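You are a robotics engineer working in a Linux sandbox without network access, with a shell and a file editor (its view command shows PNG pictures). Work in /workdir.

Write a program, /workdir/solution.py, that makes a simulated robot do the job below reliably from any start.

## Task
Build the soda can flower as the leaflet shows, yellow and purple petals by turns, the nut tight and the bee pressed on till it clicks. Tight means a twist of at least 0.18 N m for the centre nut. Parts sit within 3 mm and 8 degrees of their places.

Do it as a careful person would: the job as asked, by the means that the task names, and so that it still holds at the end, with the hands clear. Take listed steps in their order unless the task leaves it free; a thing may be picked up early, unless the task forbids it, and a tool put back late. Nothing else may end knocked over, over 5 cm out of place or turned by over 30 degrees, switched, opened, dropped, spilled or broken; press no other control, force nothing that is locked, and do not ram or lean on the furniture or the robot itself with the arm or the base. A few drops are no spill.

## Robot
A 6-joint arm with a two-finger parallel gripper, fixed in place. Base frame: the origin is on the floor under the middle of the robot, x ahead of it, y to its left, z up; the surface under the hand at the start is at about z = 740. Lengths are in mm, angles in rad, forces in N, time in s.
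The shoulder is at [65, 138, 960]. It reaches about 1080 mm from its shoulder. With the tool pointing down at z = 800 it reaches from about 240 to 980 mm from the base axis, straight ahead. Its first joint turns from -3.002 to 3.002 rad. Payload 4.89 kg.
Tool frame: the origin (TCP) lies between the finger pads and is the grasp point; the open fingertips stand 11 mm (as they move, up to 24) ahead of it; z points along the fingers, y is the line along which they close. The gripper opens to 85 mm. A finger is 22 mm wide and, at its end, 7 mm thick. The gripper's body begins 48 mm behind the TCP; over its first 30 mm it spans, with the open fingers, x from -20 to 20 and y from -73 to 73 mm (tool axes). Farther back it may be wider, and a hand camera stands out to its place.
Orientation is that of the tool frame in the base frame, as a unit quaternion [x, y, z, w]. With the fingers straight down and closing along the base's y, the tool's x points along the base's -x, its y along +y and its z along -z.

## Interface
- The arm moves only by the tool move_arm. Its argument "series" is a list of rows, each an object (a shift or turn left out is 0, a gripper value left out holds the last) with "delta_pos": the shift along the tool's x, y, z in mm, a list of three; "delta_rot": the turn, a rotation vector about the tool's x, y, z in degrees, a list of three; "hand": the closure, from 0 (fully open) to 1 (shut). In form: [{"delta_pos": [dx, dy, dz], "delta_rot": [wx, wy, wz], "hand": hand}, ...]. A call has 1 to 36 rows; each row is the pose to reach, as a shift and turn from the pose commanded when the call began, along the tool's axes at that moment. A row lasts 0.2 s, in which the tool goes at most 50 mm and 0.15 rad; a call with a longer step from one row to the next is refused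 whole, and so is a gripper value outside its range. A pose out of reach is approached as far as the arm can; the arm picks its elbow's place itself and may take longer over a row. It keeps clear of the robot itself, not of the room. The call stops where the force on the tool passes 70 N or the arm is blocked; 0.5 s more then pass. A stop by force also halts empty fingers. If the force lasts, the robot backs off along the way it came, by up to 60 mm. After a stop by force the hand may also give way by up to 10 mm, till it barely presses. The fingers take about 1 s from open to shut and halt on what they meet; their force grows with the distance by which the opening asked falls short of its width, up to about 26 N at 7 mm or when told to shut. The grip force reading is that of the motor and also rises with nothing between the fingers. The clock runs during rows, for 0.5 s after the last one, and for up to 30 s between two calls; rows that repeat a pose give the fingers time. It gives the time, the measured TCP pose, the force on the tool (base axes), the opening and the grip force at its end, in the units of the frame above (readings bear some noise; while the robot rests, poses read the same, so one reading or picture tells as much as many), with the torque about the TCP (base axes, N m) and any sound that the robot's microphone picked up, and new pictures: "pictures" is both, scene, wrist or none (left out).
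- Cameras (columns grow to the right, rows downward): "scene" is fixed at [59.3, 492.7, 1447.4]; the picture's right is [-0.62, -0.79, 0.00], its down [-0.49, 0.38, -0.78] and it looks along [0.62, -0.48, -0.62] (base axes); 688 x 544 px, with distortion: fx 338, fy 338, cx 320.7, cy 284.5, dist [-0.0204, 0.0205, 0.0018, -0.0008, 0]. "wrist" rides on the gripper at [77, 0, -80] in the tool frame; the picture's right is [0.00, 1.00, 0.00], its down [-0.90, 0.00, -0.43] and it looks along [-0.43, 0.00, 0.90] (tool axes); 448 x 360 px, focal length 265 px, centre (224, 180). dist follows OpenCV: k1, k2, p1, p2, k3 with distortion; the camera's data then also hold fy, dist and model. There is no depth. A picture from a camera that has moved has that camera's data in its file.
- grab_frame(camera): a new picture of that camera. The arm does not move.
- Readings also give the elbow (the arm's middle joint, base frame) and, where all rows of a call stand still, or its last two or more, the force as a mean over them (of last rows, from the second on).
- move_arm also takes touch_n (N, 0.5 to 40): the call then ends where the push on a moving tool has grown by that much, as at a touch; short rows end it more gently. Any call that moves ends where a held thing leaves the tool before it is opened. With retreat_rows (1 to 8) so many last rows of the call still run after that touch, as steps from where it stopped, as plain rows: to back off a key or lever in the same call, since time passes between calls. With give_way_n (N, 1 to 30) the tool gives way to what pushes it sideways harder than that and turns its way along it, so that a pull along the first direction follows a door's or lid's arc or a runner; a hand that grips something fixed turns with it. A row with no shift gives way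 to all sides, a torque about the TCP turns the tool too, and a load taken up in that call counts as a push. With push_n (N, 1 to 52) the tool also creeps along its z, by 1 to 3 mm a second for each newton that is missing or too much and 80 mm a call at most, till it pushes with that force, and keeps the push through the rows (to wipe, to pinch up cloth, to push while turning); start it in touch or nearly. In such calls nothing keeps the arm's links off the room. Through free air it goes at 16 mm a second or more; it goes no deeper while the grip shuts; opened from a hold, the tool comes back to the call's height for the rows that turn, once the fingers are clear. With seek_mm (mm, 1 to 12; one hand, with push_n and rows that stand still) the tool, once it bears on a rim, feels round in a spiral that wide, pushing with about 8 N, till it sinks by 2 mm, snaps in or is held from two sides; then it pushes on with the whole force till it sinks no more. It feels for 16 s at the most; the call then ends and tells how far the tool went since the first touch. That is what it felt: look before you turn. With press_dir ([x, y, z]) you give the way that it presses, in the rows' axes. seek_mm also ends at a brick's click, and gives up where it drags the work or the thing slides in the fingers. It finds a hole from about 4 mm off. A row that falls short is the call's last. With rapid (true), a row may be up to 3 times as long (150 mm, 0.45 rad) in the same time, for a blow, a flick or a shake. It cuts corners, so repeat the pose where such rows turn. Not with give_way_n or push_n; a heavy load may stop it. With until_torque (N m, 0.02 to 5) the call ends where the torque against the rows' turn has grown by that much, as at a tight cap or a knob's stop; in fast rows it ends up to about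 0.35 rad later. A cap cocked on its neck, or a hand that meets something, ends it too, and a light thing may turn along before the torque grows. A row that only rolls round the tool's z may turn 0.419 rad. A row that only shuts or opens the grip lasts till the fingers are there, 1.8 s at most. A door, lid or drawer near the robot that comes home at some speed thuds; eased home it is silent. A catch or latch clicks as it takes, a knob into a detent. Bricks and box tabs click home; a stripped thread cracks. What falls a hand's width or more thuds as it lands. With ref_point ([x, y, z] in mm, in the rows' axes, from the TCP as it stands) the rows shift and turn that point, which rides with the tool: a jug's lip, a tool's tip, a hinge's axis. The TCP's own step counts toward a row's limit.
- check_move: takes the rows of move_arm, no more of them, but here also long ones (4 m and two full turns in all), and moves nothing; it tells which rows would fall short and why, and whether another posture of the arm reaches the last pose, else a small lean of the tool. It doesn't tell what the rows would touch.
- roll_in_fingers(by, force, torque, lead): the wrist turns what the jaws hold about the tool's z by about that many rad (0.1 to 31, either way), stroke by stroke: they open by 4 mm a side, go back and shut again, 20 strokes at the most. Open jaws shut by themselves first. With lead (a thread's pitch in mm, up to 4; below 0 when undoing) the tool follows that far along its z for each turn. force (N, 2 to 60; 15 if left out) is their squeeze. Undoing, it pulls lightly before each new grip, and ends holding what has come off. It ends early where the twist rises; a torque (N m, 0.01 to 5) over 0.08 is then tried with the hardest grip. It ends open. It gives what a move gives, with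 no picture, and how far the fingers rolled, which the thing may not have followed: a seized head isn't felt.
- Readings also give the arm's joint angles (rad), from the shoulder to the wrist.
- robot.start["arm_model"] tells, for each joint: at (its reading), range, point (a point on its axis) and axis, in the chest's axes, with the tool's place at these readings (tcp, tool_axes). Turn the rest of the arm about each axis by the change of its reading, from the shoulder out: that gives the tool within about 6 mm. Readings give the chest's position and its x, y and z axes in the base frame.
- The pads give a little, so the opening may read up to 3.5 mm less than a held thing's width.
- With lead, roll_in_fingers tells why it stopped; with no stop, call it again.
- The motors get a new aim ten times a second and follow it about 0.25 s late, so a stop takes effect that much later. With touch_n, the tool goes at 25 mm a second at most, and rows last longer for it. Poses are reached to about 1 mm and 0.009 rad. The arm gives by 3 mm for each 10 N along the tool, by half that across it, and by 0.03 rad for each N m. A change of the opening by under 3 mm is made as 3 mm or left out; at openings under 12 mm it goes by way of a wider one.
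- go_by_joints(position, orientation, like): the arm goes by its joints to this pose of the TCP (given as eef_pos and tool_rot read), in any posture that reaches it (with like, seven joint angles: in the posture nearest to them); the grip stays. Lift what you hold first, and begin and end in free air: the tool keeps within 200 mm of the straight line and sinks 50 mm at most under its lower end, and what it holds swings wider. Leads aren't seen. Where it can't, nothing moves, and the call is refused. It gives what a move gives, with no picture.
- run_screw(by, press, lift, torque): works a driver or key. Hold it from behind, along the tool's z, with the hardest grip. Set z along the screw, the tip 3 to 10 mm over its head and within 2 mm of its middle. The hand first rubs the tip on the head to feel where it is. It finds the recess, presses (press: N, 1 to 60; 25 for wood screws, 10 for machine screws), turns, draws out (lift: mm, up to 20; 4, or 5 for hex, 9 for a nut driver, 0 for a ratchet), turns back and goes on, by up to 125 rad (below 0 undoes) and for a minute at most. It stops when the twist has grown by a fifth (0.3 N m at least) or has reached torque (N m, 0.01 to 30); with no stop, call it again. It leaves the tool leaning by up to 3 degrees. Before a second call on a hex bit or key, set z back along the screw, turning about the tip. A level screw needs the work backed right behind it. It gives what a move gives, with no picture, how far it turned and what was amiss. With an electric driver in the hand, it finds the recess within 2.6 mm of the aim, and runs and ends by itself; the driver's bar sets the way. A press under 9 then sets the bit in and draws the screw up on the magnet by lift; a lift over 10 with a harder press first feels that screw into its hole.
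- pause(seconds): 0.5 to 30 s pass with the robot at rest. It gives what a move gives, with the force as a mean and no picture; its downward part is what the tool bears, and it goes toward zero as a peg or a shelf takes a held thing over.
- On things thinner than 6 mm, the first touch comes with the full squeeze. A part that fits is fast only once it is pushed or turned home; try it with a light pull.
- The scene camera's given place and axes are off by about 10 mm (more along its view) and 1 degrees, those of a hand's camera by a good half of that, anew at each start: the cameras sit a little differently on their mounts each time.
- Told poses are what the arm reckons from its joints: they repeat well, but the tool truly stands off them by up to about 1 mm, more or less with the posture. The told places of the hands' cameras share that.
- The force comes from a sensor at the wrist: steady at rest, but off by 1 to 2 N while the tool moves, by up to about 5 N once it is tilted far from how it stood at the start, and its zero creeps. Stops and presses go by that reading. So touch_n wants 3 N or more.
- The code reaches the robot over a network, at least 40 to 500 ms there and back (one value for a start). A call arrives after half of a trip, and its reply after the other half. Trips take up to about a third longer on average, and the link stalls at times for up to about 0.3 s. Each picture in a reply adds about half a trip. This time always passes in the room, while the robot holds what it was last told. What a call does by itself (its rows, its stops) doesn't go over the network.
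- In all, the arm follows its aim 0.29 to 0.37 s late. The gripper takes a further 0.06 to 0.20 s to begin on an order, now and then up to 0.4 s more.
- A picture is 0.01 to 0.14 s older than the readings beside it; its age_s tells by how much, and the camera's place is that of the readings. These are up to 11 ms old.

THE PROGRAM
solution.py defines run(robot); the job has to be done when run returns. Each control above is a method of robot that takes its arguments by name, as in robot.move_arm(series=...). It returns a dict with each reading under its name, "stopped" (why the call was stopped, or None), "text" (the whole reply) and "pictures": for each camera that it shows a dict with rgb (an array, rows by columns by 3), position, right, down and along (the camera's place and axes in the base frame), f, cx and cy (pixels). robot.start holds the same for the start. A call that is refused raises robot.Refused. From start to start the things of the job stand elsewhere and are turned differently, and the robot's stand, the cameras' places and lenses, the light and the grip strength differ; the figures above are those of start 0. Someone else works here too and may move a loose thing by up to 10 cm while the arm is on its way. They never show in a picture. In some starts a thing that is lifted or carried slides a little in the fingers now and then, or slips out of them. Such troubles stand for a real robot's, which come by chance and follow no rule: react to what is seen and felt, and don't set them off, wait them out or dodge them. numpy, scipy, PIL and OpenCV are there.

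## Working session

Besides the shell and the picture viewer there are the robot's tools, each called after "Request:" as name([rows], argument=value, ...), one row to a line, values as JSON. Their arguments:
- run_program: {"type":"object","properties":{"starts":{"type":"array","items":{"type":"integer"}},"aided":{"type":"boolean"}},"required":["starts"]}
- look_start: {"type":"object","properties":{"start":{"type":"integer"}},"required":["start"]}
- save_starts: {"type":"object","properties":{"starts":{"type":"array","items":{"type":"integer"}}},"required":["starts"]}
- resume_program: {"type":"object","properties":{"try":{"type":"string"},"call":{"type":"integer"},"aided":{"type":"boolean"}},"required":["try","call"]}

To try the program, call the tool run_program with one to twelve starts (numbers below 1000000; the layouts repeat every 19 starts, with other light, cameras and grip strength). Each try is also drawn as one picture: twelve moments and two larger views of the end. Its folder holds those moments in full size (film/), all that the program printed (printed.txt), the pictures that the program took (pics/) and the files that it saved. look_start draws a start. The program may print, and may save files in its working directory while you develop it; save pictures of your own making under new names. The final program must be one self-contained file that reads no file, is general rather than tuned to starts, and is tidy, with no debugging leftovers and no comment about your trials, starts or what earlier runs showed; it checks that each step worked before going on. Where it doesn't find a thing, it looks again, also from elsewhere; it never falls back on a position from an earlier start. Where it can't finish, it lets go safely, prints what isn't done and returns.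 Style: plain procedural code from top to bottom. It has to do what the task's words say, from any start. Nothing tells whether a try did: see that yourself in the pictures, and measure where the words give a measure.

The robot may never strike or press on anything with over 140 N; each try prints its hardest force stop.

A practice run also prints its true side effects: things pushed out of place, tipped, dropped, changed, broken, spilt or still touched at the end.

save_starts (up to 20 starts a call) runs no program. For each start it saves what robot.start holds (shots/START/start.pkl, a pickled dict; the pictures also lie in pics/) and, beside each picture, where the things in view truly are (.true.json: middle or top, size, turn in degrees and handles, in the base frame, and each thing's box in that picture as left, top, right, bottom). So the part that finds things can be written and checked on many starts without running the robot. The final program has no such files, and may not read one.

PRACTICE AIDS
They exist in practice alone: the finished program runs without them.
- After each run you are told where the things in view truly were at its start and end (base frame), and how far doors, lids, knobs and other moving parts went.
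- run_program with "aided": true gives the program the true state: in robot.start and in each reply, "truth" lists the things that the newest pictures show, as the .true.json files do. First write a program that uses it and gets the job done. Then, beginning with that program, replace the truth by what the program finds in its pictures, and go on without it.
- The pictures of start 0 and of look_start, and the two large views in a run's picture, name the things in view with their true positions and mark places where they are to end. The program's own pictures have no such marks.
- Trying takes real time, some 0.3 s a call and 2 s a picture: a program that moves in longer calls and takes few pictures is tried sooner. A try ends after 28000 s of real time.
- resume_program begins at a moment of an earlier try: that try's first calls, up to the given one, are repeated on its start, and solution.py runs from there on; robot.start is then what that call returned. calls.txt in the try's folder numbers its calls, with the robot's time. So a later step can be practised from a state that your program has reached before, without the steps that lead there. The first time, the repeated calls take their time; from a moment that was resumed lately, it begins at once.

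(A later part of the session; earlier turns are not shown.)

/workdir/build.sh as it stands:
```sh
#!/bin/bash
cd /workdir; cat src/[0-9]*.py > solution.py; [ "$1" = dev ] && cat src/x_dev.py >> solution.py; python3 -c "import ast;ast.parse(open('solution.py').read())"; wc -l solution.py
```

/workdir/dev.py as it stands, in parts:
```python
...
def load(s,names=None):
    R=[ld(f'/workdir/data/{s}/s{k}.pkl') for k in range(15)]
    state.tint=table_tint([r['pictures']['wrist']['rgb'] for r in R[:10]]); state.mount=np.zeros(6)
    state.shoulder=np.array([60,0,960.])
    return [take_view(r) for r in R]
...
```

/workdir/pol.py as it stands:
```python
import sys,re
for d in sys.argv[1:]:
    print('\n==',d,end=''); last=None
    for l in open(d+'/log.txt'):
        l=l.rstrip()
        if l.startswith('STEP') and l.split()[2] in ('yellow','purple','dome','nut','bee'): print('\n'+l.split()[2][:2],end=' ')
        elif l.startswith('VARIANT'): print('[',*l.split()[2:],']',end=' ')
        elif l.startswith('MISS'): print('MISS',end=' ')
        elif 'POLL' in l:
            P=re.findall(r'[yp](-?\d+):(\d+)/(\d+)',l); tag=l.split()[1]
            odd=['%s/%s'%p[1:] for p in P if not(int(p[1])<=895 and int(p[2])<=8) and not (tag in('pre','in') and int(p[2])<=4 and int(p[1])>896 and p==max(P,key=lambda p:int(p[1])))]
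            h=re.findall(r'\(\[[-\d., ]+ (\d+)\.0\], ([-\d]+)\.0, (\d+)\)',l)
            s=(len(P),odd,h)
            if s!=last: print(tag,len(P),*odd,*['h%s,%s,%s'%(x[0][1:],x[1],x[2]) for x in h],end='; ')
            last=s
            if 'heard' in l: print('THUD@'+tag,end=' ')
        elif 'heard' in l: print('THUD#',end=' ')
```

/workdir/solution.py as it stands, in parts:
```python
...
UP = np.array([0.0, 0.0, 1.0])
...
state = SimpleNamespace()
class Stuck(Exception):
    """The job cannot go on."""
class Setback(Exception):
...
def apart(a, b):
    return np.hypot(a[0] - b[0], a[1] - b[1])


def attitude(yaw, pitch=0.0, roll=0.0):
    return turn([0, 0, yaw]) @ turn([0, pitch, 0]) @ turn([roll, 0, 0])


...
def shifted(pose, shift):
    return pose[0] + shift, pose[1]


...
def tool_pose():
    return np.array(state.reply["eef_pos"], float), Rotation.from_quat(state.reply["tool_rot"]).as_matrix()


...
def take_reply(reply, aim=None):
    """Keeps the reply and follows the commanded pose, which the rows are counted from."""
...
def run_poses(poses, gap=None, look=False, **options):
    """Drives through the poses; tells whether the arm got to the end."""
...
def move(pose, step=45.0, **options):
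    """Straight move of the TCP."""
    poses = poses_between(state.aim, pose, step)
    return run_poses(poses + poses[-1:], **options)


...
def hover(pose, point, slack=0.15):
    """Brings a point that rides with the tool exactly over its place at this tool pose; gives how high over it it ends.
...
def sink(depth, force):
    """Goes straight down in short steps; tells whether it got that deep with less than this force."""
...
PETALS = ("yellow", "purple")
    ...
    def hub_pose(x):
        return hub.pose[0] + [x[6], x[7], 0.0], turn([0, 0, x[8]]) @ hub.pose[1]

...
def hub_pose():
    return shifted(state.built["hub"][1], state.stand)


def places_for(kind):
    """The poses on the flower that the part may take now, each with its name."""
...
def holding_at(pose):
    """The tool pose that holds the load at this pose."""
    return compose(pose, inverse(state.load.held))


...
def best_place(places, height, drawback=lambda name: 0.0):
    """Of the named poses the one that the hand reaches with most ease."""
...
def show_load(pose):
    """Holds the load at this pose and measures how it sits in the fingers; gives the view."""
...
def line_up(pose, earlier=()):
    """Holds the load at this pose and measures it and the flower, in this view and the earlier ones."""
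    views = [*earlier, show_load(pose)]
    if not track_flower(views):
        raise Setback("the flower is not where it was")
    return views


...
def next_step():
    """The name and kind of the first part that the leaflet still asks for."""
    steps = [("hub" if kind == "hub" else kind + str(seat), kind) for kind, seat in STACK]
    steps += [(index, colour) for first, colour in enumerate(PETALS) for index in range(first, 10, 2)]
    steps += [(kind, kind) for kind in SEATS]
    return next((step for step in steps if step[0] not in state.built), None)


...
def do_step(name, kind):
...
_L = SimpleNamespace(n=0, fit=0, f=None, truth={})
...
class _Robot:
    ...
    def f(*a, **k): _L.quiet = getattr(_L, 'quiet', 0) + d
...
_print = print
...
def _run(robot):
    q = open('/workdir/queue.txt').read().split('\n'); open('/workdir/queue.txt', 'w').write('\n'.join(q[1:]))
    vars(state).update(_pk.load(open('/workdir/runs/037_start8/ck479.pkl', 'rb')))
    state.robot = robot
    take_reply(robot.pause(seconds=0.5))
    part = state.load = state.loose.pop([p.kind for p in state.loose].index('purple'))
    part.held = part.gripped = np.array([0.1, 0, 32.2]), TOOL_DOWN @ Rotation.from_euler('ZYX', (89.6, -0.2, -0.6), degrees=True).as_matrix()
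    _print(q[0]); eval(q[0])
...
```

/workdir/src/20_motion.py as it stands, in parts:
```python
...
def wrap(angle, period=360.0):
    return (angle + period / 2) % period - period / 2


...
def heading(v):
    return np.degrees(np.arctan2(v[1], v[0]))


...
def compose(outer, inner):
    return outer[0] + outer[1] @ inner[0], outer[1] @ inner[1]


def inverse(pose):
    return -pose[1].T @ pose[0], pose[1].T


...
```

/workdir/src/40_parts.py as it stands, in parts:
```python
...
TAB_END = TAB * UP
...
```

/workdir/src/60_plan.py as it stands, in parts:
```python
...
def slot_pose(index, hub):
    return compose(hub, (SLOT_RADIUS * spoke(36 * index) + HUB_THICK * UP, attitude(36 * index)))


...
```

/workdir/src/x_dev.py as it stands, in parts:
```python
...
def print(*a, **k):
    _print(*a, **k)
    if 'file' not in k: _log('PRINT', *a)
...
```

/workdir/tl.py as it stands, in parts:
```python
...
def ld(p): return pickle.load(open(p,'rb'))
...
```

```bash
cd /workdir; cat > t48.py <<'E'
from dev import *
import re
for d in sorted(glob.glob('runs/038_start*')):
    try: cyc=pickle.load(open(d+'/cyc.pkl','rb'))
    except Exception: continue
    for k,c in enumerate(cyc):
        R={n:ld('%s/r%03d.pkl'%(d,c[n])) for n in 'ABC'}
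        P={n:[(int(t['yaw']),int(t['centre'][2]),int(t['tilt'])) for t in R[n]['truth'] if 'yellow' in t['name'] and t['centre'][2]>780] for n in R}
        A,B,C=P['A'],P['B'],P['C']
        clean=all(893<=z<=896 and t<=7 for y,z,t in A)
        seated=lambda P:[p for p in P if 889<=p[1]<=901 and p[2]<=12]
        lost=[p for p in seated(A) if not any(abs((p[0]-q[0]+180)%360-180)<14 for q in seated(C))]
        if clean and (lost or len(A)>=4):
            seat=slot_pose(c['index'],c['hub']); s=''
            for n in 'AB':
                tool=np.array(R[n]['eef_pos']),Rotation.from_quat(R[n]['tool_rot']).as_matrix()
                rel=compose(inverse(seat),compose(tool,c['held']))
                s+=' %s%s'%(n,np.round(rel[0]+rel[1]@TAB_END,1))
            pp=[[(int(t['centre'][2]),int(t['tilt'])) for t in R[n]['truth'] if 'purple' in t['name'] and t['centre'][2]>780] for n in 'AB']
            hb=[[(int(t['yaw']),int(t['tilt'])) for t in R[n]['truth'] if 'hub' in t['name']] for n in 'ABC']
            yerr=wrap(heading(c['hub'][1][:,0])-hb[0][0][0],36) if hb[0] else 0
            print(d[-2:],k,len(A),'m',c['mode'],s,'ypr',np.round(Rotation.from_matrix(rel[1]).as_euler('ZYX',degrees=True),1),pp[0],pp[1],'hub',*[h[0] if h else '' for h in hb],'yerr %.1f'%yerr,'LOST' if lost else '')
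E
python3 t48.py | sed 's/  */ /g; s/\[ /[/g; s/, /,/g'
```

```text
t0 0 5 m 1 A[-0.2 -1. 2. ] B[-0.1 -0.8 -10.7] ypr [-0. -0.1 0.1] [] [] hub (-67,0) (-68,0) (-68,0) yerr -0.7 
t0 1 5 m 0 A[-0.1 -1. 1.9] B[-0.1 -0.8 -10.2] ypr [-0.2 0.1 0. ] [] [] hub (-68,0) (-68,0) (-68,0) yerr 0.3 
t0 2 5 m 1 A[-0. -0.2 1.6] B[0.1 -0.2 -10.6] ypr [0.2 -0.1 0.1] [] [] hub (-68,0) (-68,0) (-68,0) yerr -0.5 
t0 3 5 m 1 A[-0.1 0.7 1.8] B[0.3 0.6 -10.2] ypr [-0. -0. -0.2] [] [] hub (-68,0) (-66,1) (-67,0) yerr 0.0 LOST
t0 11 4 m 1 A[0.8 0.1 1.7] B[0.5 0.3 -11. ] ypr [0.3 -0. -0.2] [] [] hub (-69,0) (-69,0) (-69,0) yerr -0.4 
t0 12 4 m 1 A[0.1 0.5 1.5] B[0.1 0.8 -10.9] ypr [0.3 0.2 -0. ] [] [] hub (-69,0) (-68,0) (-68,0) yerr -0.1 
t0 13 4 m 1 A[0.1 0. 1.9] B[0.3 0.3 -10.4] ypr [0.2 -0.2 -0. ] [] [] hub (-68,0) (-68,0) (-68,0) yerr -0.4 
t0 14 4 m 1 A[-0.1 0. 1.7] B[-0.3 -0.2 -10.8] ypr [-0.1 0.1 0.1] [] [] hub (-68,0) (-67,0) (-67,0) yerr 0.5 
t0 15 4 m 1 A[0.8 0.2 1.6] B[0.7 0.6 -10.6] ypr [-0.2 0.3 -0.2] [] [] hub (-67,0) (-67,0) (-67,0) yerr -0.4 
t0 16 4 m 0 A[-0.1 0.5 2. ] B[-0.3 0.5 -10.8] ypr [0.3 -0. -0.3] [] [] hub (-67,0) (-66,0) (-66,0) yerr 0.4 
t0 17 4 m 1 A[0. 0.1 1.8] B[-0.1 0.3 -10.6] ypr [0.1 0.1 -0. ] [] [] hub (-66,0) (-66,0) (-66,0) yerr -0.0 
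t0 18 4 m 0 A[0. 0.7 1.5] B[-0.1 1.1 -10.4] ypr [0.2 -0.1 0. ] [] [] hub (-66,0) (-64,0) (-64,0) yerr -0.1 
t0 19 4 m 0 A[0.2 1. 1.9] B[0. 1.2 -11. ] ypr [-0. -0.1 -0.1] [] [] hub (-64,0) (-62,0) (-62,0) yerr -0.7 
t0 20 4 m 0 A[0.1 0.4 1.2] B[0.4 0.6 -3.5] ypr [0.1 0.2 0. ] [] [] hub (-62,0) (-60,4) (-60,0) yerr 0.2 
t0 21 4 m 1 A[1.3 0.2 1.4] B[0.7 0.1 -10.4] ypr [0. 0.2 0. ] [] [] hub (-60,0) (-60,0) (-60,0) yerr 0.1 
12 0 5 m 0 A[-0. -0.4 2. ] B[0.1 -0.3 -10.6] ypr [0.1 -0.1 0. ] [] [] hub (-137,0) (-138,0) (-138,0) yerr -0.5 LOST
13 0 5 m 1 A[0.9 0.1 2.2] B[1.1 0.2 -10.8] ypr [0.2 0. 0.1] [] [] hub (-77,0) (-77,0) (-77,0) yerr 0.4 
13 1 5 m 1 A[-0.1 -0.4 2.1] B[-0. -0.5 -11. ] ypr [-0.2 -0.1 0.1] [] [] hub (-77,0) (-78,0) (-80,1) yerr 0.4 LOST
13 12 2 m 1 A[0.2 -0.8 2. ] B[0. -1.2 -10.7] ypr [0.2 0. -0. ] [] [] hub (-82,0) (-84,0) (-84,0) yerr -0.5 LOST
24 0 5 m 1 A[0. 1. 2.2] B[0.1 0.9 -10.5] ypr [-0.1 -0.2 0.1] [] [] hub (-34,0) (-32,1) (-32,0) yerr 0.2 LOST
29 0 5 m 0 A[-0.7 0.1 1.7] B[-0.6 0.1 -10.8] ypr [0.3 -0. 0.2] [] [] hub (-72,0) (-72,0) (-72,0) yerr 0.1 LOST
31 0 5 m 0 A[0.1 -0.9 1.6] B[0.1 -0.8 -11.2] ypr [-0.1 -0. 0.1] [] [] hub (-174,0) (-176,1) (-175,0) yerr 0.7 LOST
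31 3 3 m 1 A[0.1 0.2 1.8] B[0.7 -0.5 -10.3] ypr [-0.3 0.1 -0.1] [] [] hub (-175,0) (-177,0) (-177,0) yerr -0.7 LOST
t4 0 5 m 0 A[0.1 0.4 1.7] B[0. 0.6 -10.7] ypr [0. 0.2 -0.1] [] [] hub (102,0) (102,0) (102,0) yerr -0.1 LOST
t4 1 4 m 0 A[-0.1 0.1 1.9] B[-0.2 -0. -10.9] ypr [-0.4 0.1 0.2] [] [] hub (102,0) (102,0) (102,0) yerr 0.5 
t4 2 4 m 1 A[0. 0.8 2.1] B[-0. 0.7 -10.4] ypr [0.2 0.2 0. ] [] [] hub (102,0) (104,2) (103,0) yerr 0.5 LOST
44 0 5 m 1 A[-0.9 0.1 1.3] B[-0.9 0. -10.4] ypr [-0. -0.1 -0. ] [] [] hub (24,0) (24,0) (24,0) yerr -0.2 LOST
44 10 3 m 0 A[-0.1 -0.1 1.6] B[-0. 0.2 -10.6] ypr [-0.3 0. -0.1] [] [] hub (21,0) (20,0) (20,0) yerr -0.3 LOST
44 12 2 m 1 A[-0. 0.4 2.1] B[0.6 0.4 -10.6] ypr [-0.3 0. -0.2] [] [] hub (20,0) (20,0) (20,0) yerr 0.1 LOST
53 0 5 m 1 A[0. 0.2 1.9] B[0.2 0.3 -10.3] ypr [-0.5 -0.2 -0. ] [(910,1)] [(897,1)] hub (-71,0) (-71,0) (-71,0) yerr 0.4 
53 1 5 m 0 A[-0.9 0.2 1.7] B[-0.3 0. -3.6] ypr [0.3 -0.1 -0.2] [(909,0)] [(904,0)] hub (-71,0) (-70,4) (-70,0) yerr 0.6 
53 2 5 m 1 A[-0.2 -0.6 1.4] B[-0.5 -0.3 -10.5] ypr [0.1 0.1 -0.2] [(909,0)] [(897,1)] hub (-70,0) (-72,0) (-72,0) yerr -0.4 LOST
```

```bash
cd /workdir && cat t42.py | head -30; python3 pol.py runs/035_start* runs/025_start* runs/037_start* 2>&1 | grep -E "THUD|==" | cut -c1-175 | head -60
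```

```text
import sys,re,glob,pickle,numpy as np
# timeline of petals on the hub from all saved replies
for d in sys.argv[1:]:
    print('==',d); last=None
    L={int(l.split()[0][1:]):l.strip() for l in open(d+'/log.txt') if l.startswith('    #')}
    for f in sorted(glob.glob(d+'/r*.pkl'),key=lambda f:int(f.split('/r')[-1][:-4])):
        r=pickle.load(open(f,'rb')); n=int(f.split('/r')[-1][:-4]); T=r.get('truth',[])
        h=[t for t in T if 'hub' in t['name'] and t['centre'][2]>880 and t['centre'][2]<897]
        if not h: continue
        h=h[0]; P=[t for t in T if 'petal' in t['name'] and np.hypot(*(np.array(t['centre'])-h['centre'])[:2])<100 and t['centre'][2]>780]
        s={round((t['yaw']-h['yaw'])%360/36)%10:(t['centre'][2],t['tilt']) for t in P if t['centre'][2]<900 or r['finger_gap']>15}
        if last and (abs(last[0]-h['yaw'])>1.5 or any(k in last[1] and (abs(last[1][k][0]-v[0])>1 or abs(last[1][k][1]-v[1])>1) for k,v in s.items())):
            f=lambda s:' '.join('%d:%d/%d'%(k,v[0]-894,v[1]) for k,v in sorted(s.items()))
            print(' #%d->%d'%(last[2],n),'yaw',last[0],h['yaw'],'|',f(last[1]),'|',f(s),'| thuds',[m for m in range(last[2]+1,n+1) if 'thud' in L[m]])
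        last=(h['yaw'],s,n)
== runs/035_start39THUD# THUD# up 0 h92,117,0; 
be THUD# up 7 922/39 895/17 h93,113,0; 
== runs/035_start41THUD# up 0 h92,-35,0; 
ye [ s0 (-4.45 0.05 -1.17) ] up 4 923/22 898/3 896/1 h93,-39,0; THUD# wait 1 h92,-85,0; 
ye THUD# up 2 h92,-165,0; 
be THUD# up 7 h93,-167,0; 
== runs/035_start43THUD# THUD# up 0 h92,-35,0; 
be THUD# up 7 h93,-35,0; 
== runs/035_start45up 0 h92,-79,0; 
ye [ s0 (-4.69 0.03 -1.66) ] THUD# 
pu [ s1 (-4.81 0.03 -1.43) ] THUD# up 4 897/5 908/12 h93,-95,1; THUD@up THUD# wait 3 h92,-95,0; 
ye [ s8 (-4.82 0.35 -1.23) ] THUD# up 3 h92,-76,0; 
== runs/035_start47THUD# THUD# up 0 h92,-89,0; 
ye [ s4 (-4.97 -0.00 -1.21) ] THUD# up 4 898/3 897/1 h92,-98,0; THUD@up THUD# THUD# wait 2 h92,-103,0; THUD@wait 
== runs/035_start48
== runs/035_start49up 0 h92,-51,0; 
be THUD# up 7 h93,-51,0; 
== runs/035_start52
== runs/035_start53up 0 h92,-72,0; 
be THUD# up 8 h93,-73,0; 
== runs/035_start54up 0 h92,162,0; 
nu THUD# 
be THUD# up 8 924/48 914/90 896/2 h93,133,0; 
== runs/035_start55up 0 h92,105,0; 
pu [ s5 (-4.90 -0.04 -1.52) ] THUD# up 4 908/90 h92,105,0; 
== runs/035_start56THUD# THUD# up 0 h92,-66,0; 
ye [ s0 (-4.36 -0.14 -1.32) ] THUD# up 3 h92,-67,0; THUD@up 
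== runs/025_start4up 0 h92,101,0; 
be THUD# up 7 h93,100,0; 
== runs/025_start44up 0 h92,24,0; 
pu [ s3 (-4.71 0.10 -1.84) ] in 7 911/10 h92,23,0; THUD# up 5 896/2 896/3 902/23 896/2 h93,31,1; THUD# wait 4 h92,31,0; 
== runs/025_start46up 0 h92,-80,0; 
pu THUD# 
== runs/025_start8up 0 h92,-82,0; 
== runs/037_start4up 0 h92,101,0; 
ye THUD# [ s0 (0.09 0.30 -11.05) - ] in 4 h92,114,0; 
be THUD# up 6 h93,108,0; 
== runs/037_start8up 0 h92,-82,0; 
be THUD# up 7 896/1 896/1 896/1 896/1 896/1 h93,-86,0; 
```

```bash
cd /workdir && python3 - <<'E'
import pickle
for s in (4,29,12,44,31):
    c=pickle.load(open(f'runs/038_start{s}/cyc.pkl','rb'))[0]; print(s,c['ns'],c['index'],c['A'])
E
cat > src/x_res3.py <<'E'

def brief(r):
    P = [t for t in r.get('truth', []) if 'petal' in t['name'] and t['name'][0] == 'y']
    return "".join("X" if not 889 < t["centre"][2] < 903 else "o" if t["centre"][2] == 894 and 4 <= t["tilt"] <= 6 else "i" if t["centre"][2] == 895 and t["tilt"] <= 2 else "~" for t in P) + ''.join(' %d/%d' % (t['yaw'], t['tilt']) for t in r.get('truth', []) if 'hub' in t['name'])
def calm(r):
    b = brief(r).split()[0]
    return len(b) == 5 and 'X' not in b
def pic():
    run_poses([state.aim], look=True); return state.reply
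def glide(depth, speed):
    n = int(np.ceil(abs(depth) / speed / 0.2))
    for b in range(0, n, 36):
        m = min(36, n - b)
        run_poses([shifted(state.aim, -depth / n * (k + 1) * UP) for k in range(m)])
def _run(robot):
    import glob
    q = open('/workdir/queue.txt').read().split('\n'); open('/workdir/queue.txt', 'w').write('\n'.join(q[1:]))
    d = '/workdir/runs/038_start' + _os.getcwd().split('start')[-1]
    c = _L.c = _pk.load(open(d + '/cyc.pkl', 'rb'))[0]
    vars(state).update(_pk.load(open([f for f in sorted(glob.glob(d + '/ck*')) if int(f[-7:-4]) < c['A']][-1], 'rb')))
    state.robot = robot
    take_reply(robot.pause(seconds=0.5))
    part = state.load = state.loose.pop([p.kind for p in state.loose].index('purple'))
    part.held = part.gripped = c['held']
    _print(q[0]); exec(q[0])
def seat_at(dr, dt):
    hub = _L.c['hub']; seat = slot_pose(_L.c['index'], (hub[0], hub[1] @ attitude(np.degrees(dt / 44))))
    return shifted(seat, dr * seat[1][:, 0])
def over(dr, dt, h=13.5, tilt=(0, 0, 0)):
    part = state.load; seat = seat_at(dr, dt); R = seat[1] @ attitude(*tilt)
    return h + hover(holding_at((seat[0] + h * UP + seat[1] @ TAB_END - R @ TAB_END, R)), part.held[0] + part.held[1] @ TAB_END, 0.15)
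def cycles(speed, first, step, count=8, radial=0, stop=1.2, tilt=(0, 0, 0)):
    for k in range(count):
        h = over(radial, first + k * step, tilt=tilt)
        sink(h - stop, 9) if speed == 0 else glide(h - stop, speed)
        B = pic()
        glide(stop - h, speed * 2 or 10)
        C = pic()
        _print(brief(B), brief(C) if brief(C) != brief(B) else '', end=' | ')
        if not calm(C): break
E
./build.sh dev && cat src/x_res3.py >> solution.py && printf 'cycles(0, 0.7, 0.4)\ncycles(0.5, 0.7, 0.4)\ncycles(0.5, -0.7, -0.4)\n' > queue.txt
```

```text
4 [327, 329] 7 332
29 [342, 344] 9 349
12 [376, 378] 7 382
44 [407, 409] 9 412
31 [346, 348] 3 352
1702 solution.py
```

Request:
resume_program(try="038_start4", call=329, aided=true)

```text
start 4: the program ran to its end; ended at 722 s after 15 calls; force stops 0; side effects: flower purple3 is still touched; picture: runs/046_start4/film.png
truly, at the start (base frame, mm): stem stand middle [693.0, -144.0, 837.0], turned 83.0 degrees; bamboo spacer middle [532.0, -134.0, 748.0], turned -162.0 degrees; collar with leaves middle [301.0, -270.0, 747.0], turned 49.0 degrees; bamboo spacer middle [524.0, -38.0, 748.0], turned 160.0 degrees; collar with leaves middle [642.0, -391.0, 747.0], turned 92.0 degrees; bamboo spacer middle [485.0, -20.0, 748.0], turned 130.0 degrees; five-pointed calyx middle [779.0, -450.0, 748.0], turned -16.0 degrees; slotted hub middle [536.0, -324.0, 753.0], turned 83.0 degrees; can bottom dome middle [538.0, -476.0, 748.0], turned -124.0 degrees; yellow petal middle [572.0, 230.0, 761.0], turned -2.0 degrees; yellow petal middle [571.0, 188.0, 761.0], turned -2.0 degrees; yellow petal middle [569.0, 146.0, 761.0], turned -2.0 degrees; yellow petal middle [463.0, 79.0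, 743.0], turned -109.0 degrees; yellow petal middle [567.0, 62.0, 761.0], turned -2.0 degrees; purple petal middle [761.0, 248.0, 743.0], turned 4.0 degrees; purple petal middle [679.0, 197.0, 761.0], turned 0.0 degrees
truly, at the end (base frame, mm): stem stand middle [693.0, -144.0, 837.0], turned 83.0 degrees; bamboo spacer middle [692.0, -144.0, 800.0], turned -127.0 degrees; collar with leaves middle [692.0, -144.0, 842.0], turned 174.0 degrees; bamboo spacer middle [692.0, -144.0, 828.0], turned 162.0 degrees; collar with leaves middle [693.0, -144.0, 814.0], turned 174.0 degrees; slotted hub middle [692.0, -144.0, 892.0], turned 103.0 degrees; can bottom dome middle [538.0, -476.0, 748.0], turned -124.0 degrees; yellow petal middle [675.0, -70.0, 894.0], turned 103.0 degrees; yellow petal middle [749.0, -194.0, 894.0], turned -41.0 degrees; yellow petal middle [616.0, -137.0, 895.0], turned 175.0 degrees; yellow petal middle [662.0, -214.0, 894.0], turned -113.0 degrees; yellow petal middle [712.0, 0.0, 754.0], turned 76.0 degrees; purple petal middle [761.0, 248.0, 743.0], turned 4.0 degrees; purple petal middle [679.0, 197.0, 761.0], turned 0.0 degrees; purple petal middle [679.0, 155.0, 761.0], turned 0.0 degrees; purple petal middle [709.0, -217.0, 909.0], turned -77.0 degrees
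cycles(0, 0.7, 0.4)
oo~oX 103/0  | calls 15 time 722.1
```

Request:
resume_program(try="038_start4", call=329, aided=true)

```text
start 4: the program ran to its end; ended at 803 s after 24 calls; force stops 0; side effects: flower purple3 is still touched; picture: runs/047_start4/film.png
truly, at the start (base frame, mm): stem stand middle [693.0, -144.0, 837.0], turned 83.0 degrees; bamboo spacer middle [532.0, -134.0, 748.0], turned -162.0 degrees; collar with leaves middle [301.0, -270.0, 747.0], turned 49.0 degrees; bamboo spacer middle [524.0, -38.0, 748.0], turned 160.0 degrees; collar with leaves middle [642.0, -391.0, 747.0], turned 92.0 degrees; bamboo spacer middle [485.0, -20.0, 748.0], turned 130.0 degrees; five-pointed calyx middle [779.0, -450.0, 748.0], turned -16.0 degrees; slotted hub middle [536.0, -324.0, 753.0], turned 83.0 degrees; can bottom dome middle [538.0, -476.0, 748.0], turned -124.0 degrees; yellow petal middle [572.0, 230.0, 761.0], turned -2.0 degrees; yellow petal middle [571.0, 188.0, 761.0], turned -2.0 degrees; yellow petal middle [569.0, 146.0, 761.0], turned -2.0 degrees; yellow petal middle [463.0, 79.0, 743.0], turned -109.0 degrees; yellow petal middle [567.0, 62.0, 761.0], turned -2.0 degrees; purple petal middle [761.0, 248.0, 743.0], turned 4.0 degrees; purple petal middle [679.0, 197.0, 761.0], turned 0.0 degrees
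truly, at the end (base frame, mm): stem stand middle [693.0, -144.0, 837.0], turned 83.0 degrees; bamboo spacer middle [692.0, -144.0, 800.0], turned -127.0 degrees; collar with leaves middle [692.0, -144.0, 842.0], turned 175.0 degrees; bamboo spacer middle [692.0, -144.0, 828.0], turned 162.0 degrees; collar with leaves middle [693.0, -144.0, 814.0], turned 174.0 degrees; slotted hub middle [692.0, -144.0, 892.0], turned 103.0 degrees; can bottom dome middle [538.0, -476.0, 748.0], turned -124.0 degrees; yellow petal middle [676.0, -70.0, 894.0], turned 103.0 degrees; yellow petal middle [749.0, -194.0, 894.0], turned -41.0 degrees; yellow petal middle [617.0, -138.0, 894.0], turned 176.0 degrees; yellow petal middle [658.0, -219.0, 754.0], turned -9.0 degrees; yellow petal middle [758.0, -183.0, 754.0], turned 75.0 degrees; purple petal middle [761.0, 248.0, 743.0], turned 4.0 degrees; purple petal middle [679.0, 197.0, 761.0], turned 0.0 degrees; purple petal middle [679.0, 155.0, 761.0], turned 0.0 degrees; purple petal middle [710.0, -217.0, 909.0], turned -76.0 degrees
cycles(0.5, 0.7, 0.4)
iiioi 103/0  | oooXX 103/0  | calls 24 time 802.4
```

Request:
resume_program(try="038_start4", call=329, aided=true)

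```text
start 4: the program ran to its end; ended at 803 s after 24 calls; force stops 0; side effects: flower purple3 is still touched; picture: runs/048_start4/film.png
truly, at the start (base frame, mm): stem stand middle [693.0, -144.0, 837.0], turned 83.0 degrees; bamboo spacer middle [532.0, -134.0, 748.0], turned -162.0 degrees; collar with leaves middle [301.0, -270.0, 747.0], turned 49.0 degrees; bamboo spacer middle [524.0, -38.0, 748.0], turned 160.0 degrees; collar with leaves middle [642.0, -391.0, 747.0], turned 92.0 degrees; bamboo spacer middle [485.0, -20.0, 748.0], turned 130.0 degrees; five-pointed calyx middle [779.0, -450.0, 748.0], turned -16.0 degrees; slotted hub middle [536.0, -324.0, 753.0], turned 83.0 degrees; can bottom dome middle [538.0, -476.0, 748.0], turned -124.0 degrees; yellow petal middle [572.0, 230.0, 761.0], turned -2.0 degrees; yellow petal middle [571.0, 188.0, 761.0], turned -2.0 degrees; yellow petal middle [569.0, 146.0, 761.0], turned -2.0 degrees; yellow petal middle [463.0, 79.0, 743.0], turned -109.0 degrees; yellow petal middle [567.0, 62.0, 761.0], turned -2.0 degrees; purple petal middle [761.0, 248.0, 743.0], turned 4.0 degrees; purple petal middle [679.0, 197.0, 761.0], turned 0.0 degrees
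truly, at the end (base frame, mm): stem stand middle [693.0, -144.0, 837.0], turned 83.0 degrees; bamboo spacer middle [692.0, -144.0, 800.0], turned -127.0 degrees; collar with leaves middle [692.0, -144.0, 842.0], turned 174.0 degrees; bamboo spacer middle [692.0, -144.0, 828.0], turned 161.0 degrees; collar with leaves middle [693.0, -144.0, 814.0], turned 174.0 degrees; slotted hub middle [692.0, -144.0, 892.0], turned 100.0 degrees; can bottom dome middle [538.0, -476.0, 748.0], turned -124.0 degrees; yellow petal middle [750.0, 44.0, 754.0], turned 74.0 degrees; yellow petal middle [747.0, -196.0, 893.0], turned -43.0 degrees; yellow petal middle [672.0, -107.0, 908.0], turned 79.0 degrees; yellow petal middle [660.0, -212.0, 894.0], turned -116.0 degrees; yellow petal middle [759.0, -107.0, 894.0], turned 29.0 degrees; purple petal middle [761.0, 248.0, 743.0], turned 4.0 degrees; purple petal middle [679.0, 197.0, 761.0], turned 0.0 degrees; purple petal middle [679.0, 155.0, 761.0], turned 0.0 degrees; purple petal middle [706.0, -218.0, 910.0], turned -79.0 degrees
cycles(0.5, -0.7, -0.4)
iiioi 102/0  | X~Xoo 100/0  | calls 24 time 802.9
```

```bash
cd /workdir
cat >> src/x_res3.py <<'E'
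def full(r):
    return ' '.join('%s%d/%d/%d' % (t['name'][0], t['centre'][2] % 100, t['tilt'], t['yaw']) for t in r.get('truth', []) if t['centre'][2] > 850 and t['name'][0] != 'p' or 'yellow' in t['name'])
def onset(dr, dt, step=0.5, count=26):
    h = over(dr, dt); last = None
    for k in range(count):
        run_poses([shifted(state.aim, -s * step * UP) for s in (.25, .5, .75, 1)], look=True)
        now = full(state.reply)
        if now != last: _print(k, 'tip %.1f' % (compose(tool_pose(), state.load.held)[0][2] - 11.7 - seat_at(0, 0)[0][2]), now, 'H' * ('heard' in state.reply['text']))
        last = now
        if not calm(state.reply): break
E
./build.sh dev && cat src/x_res3.py >> solution.py && printf 'onset(0, 1.0)\nonset(0, -1.0)\n' > queue.txt
```

```text
1702 solution.py
```

Request:
resume_program(try="038_start4", call=329, aided=true)

```text
start 4: the program ran to its end; ended at 757 s after 31 calls; force stops 0; side effects: flower purple3 is still touched; picture: runs/049_start4/film.png
truly, at the start (base frame, mm): stem stand middle [693.0, -144.0, 837.0], turned 83.0 degrees; bamboo spacer middle [532.0, -134.0, 748.0], turned -162.0 degrees; collar with leaves middle [301.0, -270.0, 747.0], turned 49.0 degrees; bamboo spacer middle [524.0, -38.0, 748.0], turned 160.0 degrees; collar with leaves middle [642.0, -391.0, 747.0], turned 92.0 degrees; bamboo spacer middle [485.0, -20.0, 748.0], turned 130.0 degrees; five-pointed calyx middle [779.0, -450.0, 748.0], turned -16.0 degrees; slotted hub middle [536.0, -324.0, 753.0], turned 83.0 degrees; can bottom dome middle [538.0, -476.0, 748.0], turned -124.0 degrees; yellow petal middle [572.0, 230.0, 761.0], turned -2.0 degrees; yellow petal middle [571.0, 188.0, 761.0], turned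 -2.0 degrees; yellow petal middle [569.0, 146.0, 761.0], turned -2.0 degrees; yellow petal middle [463.0, 79.0, 743.0], turned -109.0 degrees; yellow petal middle [567.0, 62.0, 761.0], turned -2.0 degrees; purple petal middle [761.0, 248.0, 743.0], turned 4.0 degrees; purple petal middle [679.0, 197.0, 761.0], turned 0.0 degrees
truly, at the end (base frame, mm): stem stand middle [693.0, -144.0, 837.0], turned 83.0 degrees; bamboo spacer middle [692.0, -144.0, 800.0], turned -127.0 degrees; collar with leaves middle [692.0, -144.0, 842.0], turned 174.0 degrees; bamboo spacer middle [692.0, -144.0, 828.0], turned 162.0 degrees; collar with leaves middle [693.0, -144.0, 814.0], turned 174.0 degrees; slotted hub middle [692.0, -144.0, 892.0], turned 103.0 degrees; can bottom dome middle [538.0, -476.0, 748.0], turned -124.0 degrees; yellow petal middle [675.0, -71.0, 895.0], turned 103.0 degrees; yellow petal middle [749.0, -194.0, 895.0], turned -42.0 degrees; yellow petal middle [617.0, -138.0, 895.0], turned 174.0 degrees; yellow petal middle [663.0, -215.0, 894.0], turned -113.0 degrees; yellow petal middle [756.0, -105.0, 895.0], turned 31.0 degrees; purple petal middle [761.0, 248.0, 743.0], turned 4.0 degrees; purple petal middle [679.0, 197.0, 761.0], turned 0.0 degrees; purple petal middle [679.0, 155.0, 761.0], turned 0.0 degrees; purple petal middle [710.0, -217.0, 897.0], turned -77.0 degrees
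onset(0, 1.0)
0 tip 0.9 f71/0/-7 s92/0/102 y95/1/101 y95/1/-43 y95/1/173 y94/5/-114 y95/1/30 
4 tip -0.9 f71/0/-7 s92/0/102 y96/1/101 y95/1/-43 y96/1/173 y94/5/-114 y95/2/30 
5 tip -0.9 f71/0/-6 s92/0/102 y95/1/102 y95/1/-43 y95/1/173 y94/5/-114 y95/1/30 
6 tip -2.1 f71/0/-6 s92/1/103 y96/1/102 y94/2/-42 y96/1/173 y93/5/-113 y95/2/31 
7 tip -2.2 s92/0/103 y95/1/102 y95/1/-42 y95/1/174 y94/5/-113 y95/1/31 
8 tip -3.1 s92/0/103 y95/1/103 y95/1/-42 y95/1/174 y94/5/-113 y95/1/31 
calls 31 time 756.5
```

Request:
resume_program(try="038_start4", call=329, aided=true)

```text
start 4: the program ran to its end; ended at 759 s after 32 calls; force stops 0; side effects: flower purple3 is still touched; picture: runs/050_start4/film.png
truly, at the start (base frame, mm): stem stand middle [693.0, -144.0, 837.0], turned 83.0 degrees; bamboo spacer middle [532.0, -134.0, 748.0], turned -162.0 degrees; collar with leaves middle [301.0, -270.0, 747.0], turned 49.0 degrees; bamboo spacer middle [524.0, -38.0, 748.0], turned 160.0 degrees; collar with leaves middle [642.0, -391.0, 747.0], turned 92.0 degrees; bamboo spacer middle [485.0, -20.0, 748.0], turned 130.0 degrees; five-pointed calyx middle [779.0, -450.0, 748.0], turned -16.0 degrees; slotted hub middle [536.0, -324.0, 753.0], turned 83.0 degrees; can bottom dome middle [538.0, -476.0, 748.0], turned -124.0 degrees; yellow petal middle [572.0, 230.0, 761.0], turned -2.0 degrees; yellow petal middle [571.0, 188.0, 761.0], turned -2.0 degrees; yellow petal middle [569.0, 146.0, 761.0], turned -2.0 degrees; yellow petal middle [463.0, 79.0, 743.0], turned -109.0 degrees; yellow petal middle [567.0, 62.0, 761.0], turned -2.0 degrees; purple petal middle [761.0, 248.0, 743.0], turned 4.0 degrees; purple petal middle [679.0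, 197.0, 761.0], turned 0.0 degrees
truly, at the end (base frame, mm): stem stand middle [693.0, -144.0, 837.0], turned 83.0 degrees; bamboo spacer middle [692.0, -144.0, 800.0], turned -127.0 degrees; collar with leaves middle [692.0, -144.0, 842.0], turned 174.0 degrees; bamboo spacer middle [692.0, -144.0, 828.0], turned 161.0 degrees; collar with leaves middle [693.0, -144.0, 814.0], turned 174.0 degrees; five-pointed calyx middle [696.0, -144.0, 871.0], turned -7.0 degrees; slotted hub middle [692.0, -144.0, 892.0], turned 102.0 degrees; can bottom dome middle [538.0, -476.0, 748.0], turned -124.0 degrees; yellow petal middle [677.0, -70.0, 895.0], turned 101.0 degrees; yellow petal middle [748.0, -195.0, 895.0], turned -43.0 degrees; yellow petal middle [617.0, -135.0, 895.0], turned 173.0 degrees; yellow petal middle [661.0, -214.0, 894.0], turned -114.0 degrees; yellow petal middle [757.0, -107.0, 895.0], turned 30.0 degrees; purple petal middle [761.0, 248.0, 743.0], turned 4.0 degrees; purple petal middle [679.0, 197.0, 761.0], turned 0.0 degrees; purple petal middle [679.0, 155.0, 761.0], turned 0.0 degrees
onset(0, -1.0)
0 tip 1.4 s92/0/102 y95/1/101 y95/1/-43 y95/1/173 y94/5/-114 y95/1/30 
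4 tip -0.7 f71/0/-7 s92/0/102 y95/1/101 y95/1/-43 y95/1/173 y94/5/-114 y95/1/30 
5 tip -1.6 s92/0/102 y95/1/101 y95/1/-43 y95/1/173 y94/5/-114 y95/1/30 
6 tip -1.6 f71/0/-7 s92/0/102 y95/1/101 y95/1/-43 y95/1/173 y94/5/-114 y95/1/30 
8 tip -2.5 f71/0/-7 s92/0/102 y95/1/101 y95/1/-43 y95/1/172 y94/5/-114 y95/1/30 
20 tip -8.7 f71/0/-7 s92/0/102 y95/1/101 y95/1/-43 y95/1/173 y94/5/-114 y95/1/30 
calls 32 time 758.4
```

```bash
cd /workdir; ls v | head -40; ls runs | head -12; ls runs/003* runs/004* | head -40
```

```text
a.png
b.png
c.png
sc0.png
sc12.png
sc16.png
sc4.png
sc8.png
wr0.png
wr12.png
002_start1
003_start0
004_start13
005_start13
006_start13
007_start13
008_start13
009_start13
010_start13
011_start13
012_start13
013_start13
runs/003_start0:
calls.txt
film
film.png
pics
printed.txt
solution.py
v0.pkl
v1.pkl
v2.pkl
v3.pkl
v4.pkl
v5.pkl

runs/004_start13:
calls.txt
film
film.png
pics
printed.txt
solution.py
v0.pkl
v1.pkl
v10.pkl
v2.pkl
v3.pkl
v4.pkl
v5.pkl
v6.pkl
v7.pkl
v8.pkl
v9.pkl
```

```bash
cd /workdir && ls runs/003_start0/pics runs/004_start13/pics | head -40; python3 - <<'E'
import cv2,glob,numpy as np
fs=sorted(glob.glob('runs/003_start0/pics/*wrist*.png'))
ims=[cv2.imread(f) for f in fs][:6]
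while len(ims)<6: ims.append(ims[-1]*0)
cv2.imwrite('v/a.png',np.vstack([np.hstack(ims[:3]),np.hstack(ims[3:6])]))
E
```

```text
runs/003_start0/pics:
000_scene.json
000_scene.png
000_wrist.json
000_wrist.png
001_wrist.json
001_wrist.png
002_wrist.json
002_wrist.png
003_wrist.json
003_wrist.png
005_wrist.json
005_wrist.png
006_wrist.json
006_wrist.png
007_wrist.json
007_wrist.png

runs/004_start13/pics:
000_scene.json
000_scene.png
000_wrist.json
000_wrist.png
002_wrist.json
002_wrist.png
003_wrist.json
003_wrist.png
005_wrist.json
005_wrist.png
006_wrist.json
006_wrist.png
007_wrist.json
007_wrist.png
009_wrist.json
009_wrist.png
010_wrist.json
010_wrist.png
011_wrist.json
011_wrist.png
013_wrist.json
```

View /workdir/v/a.png

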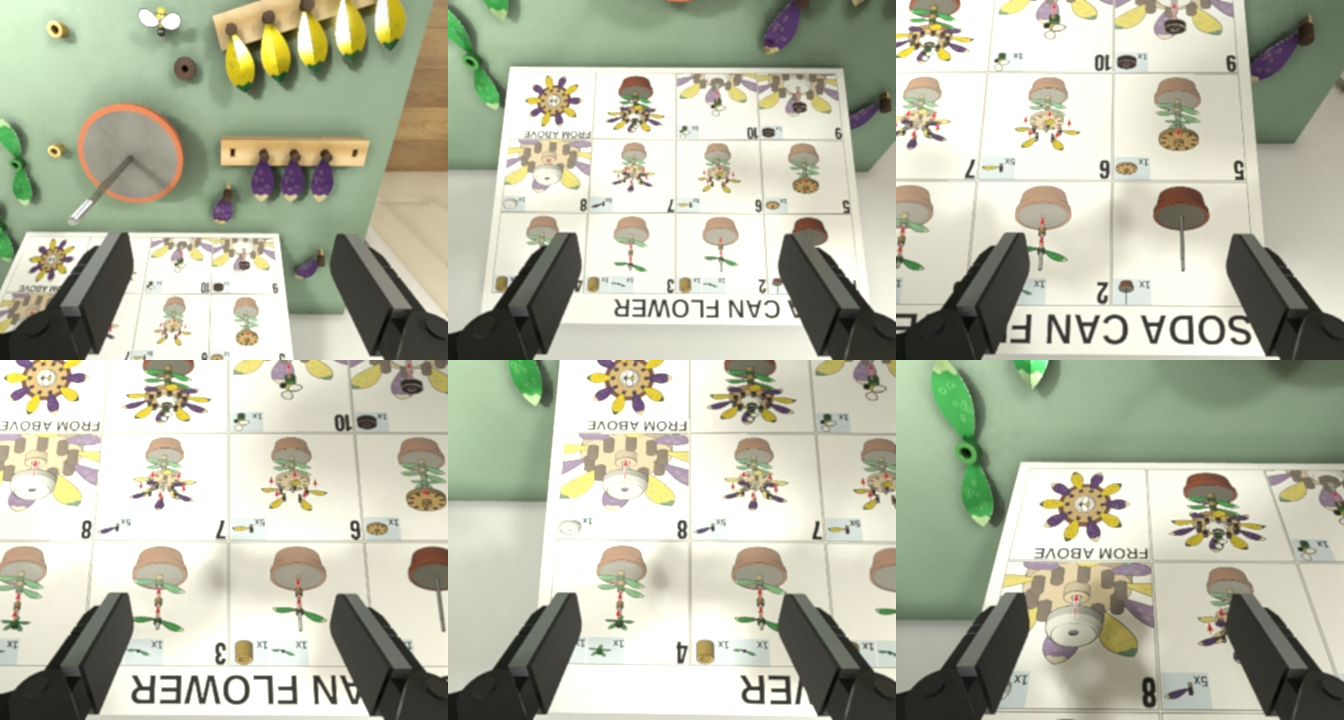

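```bash
cd /workdir && cat > src/x_res4.py <<'E'

def brief(r):
    P = [t for t in r.get('truth', []) if 'petal' in t['name'] and apart(t['centre'], state.stand) < 100 and t['centre'][2] > 780 and not 903 < t['centre'][2] < 915 or 'petal' in t['name'] and t['tilt'] > 60]
    return "".join("X" if not 889 < t["centre"][2] < 903 else "o" if t["centre"][2] == 894 and 4 <= t["tilt"] <= 6 else "i" if t["centre"][2] == 895 and t["tilt"] <= 2 else "~" for t in P) + ''.join(' %d/%d' % (t['yaw'], t['tilt']) for t in r.get('truth', []) if 'hub' in t['name'])
def pic():
    run_poses([state.aim], look=True); return state.reply
_set = set_petal
def set_petal(part):
    n = sum(i in state.built for i in range(10))
    if n not in _L.skip:
        index, seat = best_place(places_for(part.kind), 0, imbalance)
        show_load(shifted(seat, 55 * seat[1][:, 0] + 62 * UP))
        views, across = [], seat[1][:, 1]
        for shift in (45 * UP + 22 * across, 45 * UP - 22 * across, 32 * UP):
            views = line_up(shifted(slot_pose(index, hub_pose()), shift), views)
        hub = hub_pose(); _print('n', n, end=': ')
        for k in range(_L.count):
            seat = slot_pose(index, (hub[0], hub[1] @ attitude(np.degrees((0.9 + 0.55 * k) * (-1) ** n / 44))))
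            h = 13.5 + hover(holding_at(shifted(seat, 13.5 * UP)), part.held[0] + part.held[1] @ TAB_END, 0.25)
            sink(h - 1.2, 9)
            run_poses([shifted(state.aim, s * (h - 1.2) * UP) for s in (.3, .6, .85, 1, 1)])
            b = brief(pic()); _print(b, end=' | ')
            if 'X' in b: state.load = None; raise Stuck('lost')
        _print()
        move(shifted(state.aim, 30 * UP))
    _set(part)
    b = brief(state.reply); _print('real', n + 1, b)
    if 'X' in b: raise Stuck('lost')
def _run(robot):
    q = open('/workdir/queue.txt').read().split('\n'); open('/workdir/queue.txt', 'w').write('\n'.join(q[1:]))
    ck, _L.skip, _L.count = eval(q[0])
    vars(state).update(_pk.load(open('/workdir/runs/' + ck, 'rb')))
    state.robot = robot
    take_reply(robot.pause(seconds=0.5))
    try:
        while next_step()[1] in PETALS: do_step(*next_step())
    except (Stuck, Setback) as e: _print(e)
E
./build.sh dev && cat src/x_res4.py >> solution.py; grep STEP runs/038_start4/log.txt | tail -2; grep "STEP 1 purple" runs/037_start8/log.txt | head -1
printf '("037_start8/ck333.pkl", (), 6)\n' > queue.txt
```

```text
1702 solution.py
STEP 2 yellow #280
STEP 1 purple #311
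STEP 1 purple #333
```

Request:
resume_program(try="037_start8", call=333, aided=true)

```text
start 8: the program ran to its end; ended at 713 s after 29 calls; force stops 0; side effects: flower purple4 is still touched; picture: runs/051_start8/film.png
truly, at the start (base frame, mm): stem stand middle [657.0, -150.0, 837.0], turned 91.0 degrees; bamboo spacer middle [450.0, -165.0, 748.0], turned 148.0 degrees; collar with leaves middle [792.0, -527.0, 747.0], turned -162.0 degrees; bamboo spacer middle [500.0, -326.0, 748.0], turned -83.0 degrees; collar with leaves middle [839.0, -411.0, 747.0], turned 0.0 degrees; bamboo spacer middle [377.0, -300.0, 748.0], turned 44.0 degrees; five-pointed calyx middle [563.0, -500.0, 748.0], turned -82.0 degrees; slotted hub middle [597.0, -332.0, 753.0], turned -100.0 degrees; can bottom dome middle [408.0, -79.0, 748.0], turned 156.0 degrees; yellow petal middle [376.0, 196.0, 743.0], turned 142.0 degrees; yellow petal middle [554.0, 197.0, 761.0], turned 0.0 degrees; yellow petal middle [457.0, 203.0, 743.0], turned 91.0 degrees; yellow petal middle [554.0, 113.0, 761.0], turned 0.0 degrees; yellow petal middle [447.0, 35.0, 743.0], turned -62.0 degrees; purple petal middle [663.0, 230.0, 761.0], turned 0.0 degrees; purple petal middle [663.0, 188.0, 761.0], turned 0.0 degrees
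truly, at the end (base frame, mm): stem stand middle [657.0, -151.0, 837.0], turned 91.0 degrees; bamboo spacer middle [656.0, -150.0, 800.0], turned 179.0 degrees; collar with leaves middle [656.0, -151.0, 842.0], turned 165.0 degrees; bamboo spacer middle [656.0, -151.0, 828.0], turned -39.0 degrees; collar with leaves middle [656.0, -151.0, 814.0], turned -9.0 degrees; slotted hub middle [657.0, -150.0, 892.0], turned -104.0 degrees; can bottom dome middle [408.0, -79.0, 748.0], turned 156.0 degrees; yellow petal middle [592.0, -110.0, 894.0], turned 148.0 degrees; yellow petal middle [684.0, -221.0, 894.0], turned -68.0 degrees; yellow petal middle [733.0, -145.0, 894.0], turned 3.0 degrees; yellow petal middle [665.0, 34.0, 754.0], turned 39.0 degrees; yellow petal middle [574.0, -317.0, 754.0], turned -174.0 degrees; purple petal middle [663.0, 230.0, 761.0], turned 0.0 degrees; purple petal middle [663.0, 188.0, 761.0], turned 0.0 degrees; purple petal middle [663.0, 146.0, 761.0], turned 0.0 degrees; purple petal middle [663.0, 104.0, 761.0], turned 0.0 degrees
n 5: oooXX -104/0 | lost
calls 29 time 712.4
```

```bash
cd /workdir; printf '("037_start8/ck363.pkl", (), 8)\n("037_start8/ck223.pkl", (5,), 8)\n' > queue.txt
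```

```text
(no output)
```

Request:
resume_program(try="037_start8", call=363, aided=true)

```text
start 8: the program ran to its end; ended at 768 s after 28 calls; force stops 0; side effects: flower purple3 is still touched; picture: runs/052_start8/film.png
truly, at the start (base frame, mm): stem stand middle [657.0, -150.0, 837.0], turned 91.0 degrees; bamboo spacer middle [450.0, -165.0, 748.0], turned 148.0 degrees; collar with leaves middle [792.0, -527.0, 747.0], turned -162.0 degrees; bamboo spacer middle [500.0, -326.0, 748.0], turned -83.0 degrees; collar with leaves middle [839.0, -411.0, 747.0], turned 0.0 degrees; bamboo spacer middle [377.0, -300.0, 748.0], turned 44.0 degrees; five-pointed calyx middle [563.0, -500.0, 748.0], turned -82.0 degrees; slotted hub middle [597.0, -332.0, 753.0], turned -100.0 degrees; can bottom dome middle [408.0, -79.0, 748.0], turned 156.0 degrees; yellow petal middle [376.0, 196.0, 743.0], turned 142.0 degrees; yellow petal middle [554.0, 197.0, 761.0], turned 0.0 degrees; yellow petal middle [457.0, 203.0, 743.0], turned 91.0 degrees; yellow petal middle [554.0, 113.0, 761.0], turned 0.0 degrees; yellow petal middle [447.0, 35.0, 743.0], turned -62.0 degrees; purple petal middle [663.0, 230.0, 761.0], turned 0.0 degrees; purple petal middle [663.0, 188.0, 761.0], turned 0.0 degrees
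truly, at the end (base frame, mm): stem stand middle [657.0, -151.0, 837.0], turned 91.0 degrees; collar with leaves middle [656.0, -151.0, 842.0], turned 165.0 degrees; collar with leaves middle [656.0, -151.0, 815.0], turned -9.0 degrees; five-pointed calyx middle [657.0, -154.0, 871.0], turned -81.0 degrees; slotted hub middle [656.0, -151.0, 893.0], turned -81.0 degrees; can bottom dome middle [408.0, -79.0, 748.0], turned 156.0 degrees; yellow petal middle [583.0, -140.0, 899.0], turned 172.0 degrees; yellow petal middle [622.0, -239.0, 754.0], turned -137.0 degrees; yellow petal middle [723.0, -116.0, 897.0], turned 28.0 degrees; yellow petal middle [645.0, -76.0, 896.0], turned 98.0 degrees; yellow petal middle [623.0, -219.0, 894.0], turned -116.0 degrees; purple petal middle [663.0, 230.0, 761.0], turned 0.0 degrees; purple petal middle [663.0, 188.0, 761.0], turned 0.0 degrees; purple petal middle [662.0, 146.0, 761.0], turned 0.0 degrees; purple petal middle [603.0, -97.0, 910.0], turned 135.0 degrees; purple petal middle [731.0, -162.0, 896.0], turned -9.0 degrees
n 6: ~X~~~ -81/1 | lost
calls 28 time 767.9
```

Request:
resume_program(try="037_start8", call=223, aided=true)

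```text
start 8: the program ran to its end; ended at 976 s after 340 calls; force stops 0; side effects: flower yellow1 is still touched; picture: runs/053_start8/film.png
truly, at the start (base frame, mm): stem stand middle [657.0, -150.0, 837.0], turned 91.0 degrees; bamboo spacer middle [450.0, -165.0, 748.0], turned 148.0 degrees; collar with leaves middle [792.0, -527.0, 747.0], turned -162.0 degrees; bamboo spacer middle [500.0, -326.0, 748.0], turned -83.0 degrees; collar with leaves middle [839.0, -411.0, 747.0], turned 0.0 degrees; bamboo spacer middle [377.0, -300.0, 748.0], turned 44.0 degrees; five-pointed calyx middle [563.0, -500.0, 748.0], turned -82.0 degrees; slotted hub middle [597.0, -332.0, 753.0], turned -100.0 degrees; can bottom dome middle [408.0, -79.0, 748.0], turned 156.0 degrees; yellow petal middle [376.0, 196.0, 743.0], turned 142.0 degrees; yellow petal middle [554.0, 197.0, 761.0], turned 0.0 degrees; yellow petal middle [457.0, 203.0, 743.0], turned 91.0 degrees; yellow petal middle [554.0, 113.0, 761.0], turned 0.0 degrees; yellow petal middle [447.0, 35.0, 743.0], turned -62.0 degrees; purple petal middle [663.0, 230.0, 761.0], turned 0.0 degrees; purple petal middle [663.0, 188.0, 761.0], turned 0.0 degrees
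truly, at the end (base frame, mm): stem stand middle [657.0, -151.0, 837.0], turned 91.0 degrees; bamboo spacer middle [656.0, -150.0, 800.0], turned -180.0 degrees; collar with leaves middle [656.0, -151.0, 842.0], turned 167.0 degrees; bamboo spacer middle [656.0, -151.0, 828.0], turned -37.0 degrees; collar with leaves middle [656.0, -151.0, 814.0], turned -8.0 degrees; slotted hub middle [656.0, -150.0, 892.0], turned -79.0 degrees; can bottom dome middle [408.0, -79.0, 748.0], turned 156.0 degrees; yellow petal middle [581.0, -140.0, 895.0], turned 173.0 degrees; yellow petal middle [711.0, -202.0, 910.0], turned -45.0 degrees; yellow petal middle [723.0, -114.0, 894.0], turned 29.0 degrees; yellow petal middle [642.0, -75.0, 894.0], turned 101.0 degrees; yellow petal middle [618.0, -130.0, 907.0], turned 97.0 degrees; purple petal middle [663.0, 230.0, 761.0], turned 0.0 degrees; purple petal middle [663.0, 188.0, 761.0], turned 0.0 degrees; purple petal middle [662.0, 146.0, 761.0], turned 0.0 degrees; purple petal middle [662.0, 104.0, 761.0], turned 0.0 degrees
n 2: ii -82/0 | ii -81/0 | ii -81/0 | oo -80/0 | oo -79/0 | oo -79/0 | oo -78/0 | oo -78/0 | 
real 3 ooo -78/0
n 3: ooo -79/0 | ooo -80/0 | ooo -80/0 | ooo -81/0 | ooo -82/0 | ooo -82/0 | ooo -83/0 | ooo -84/0 | 
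real 4 oooo -84/0
n 4: oooo -83/0 | oooo -82/0 | oooo -82/0 | oooo -81/0 | oooo -80/0 | iooX -79/0 | lost
calls 340 time 976.1
```

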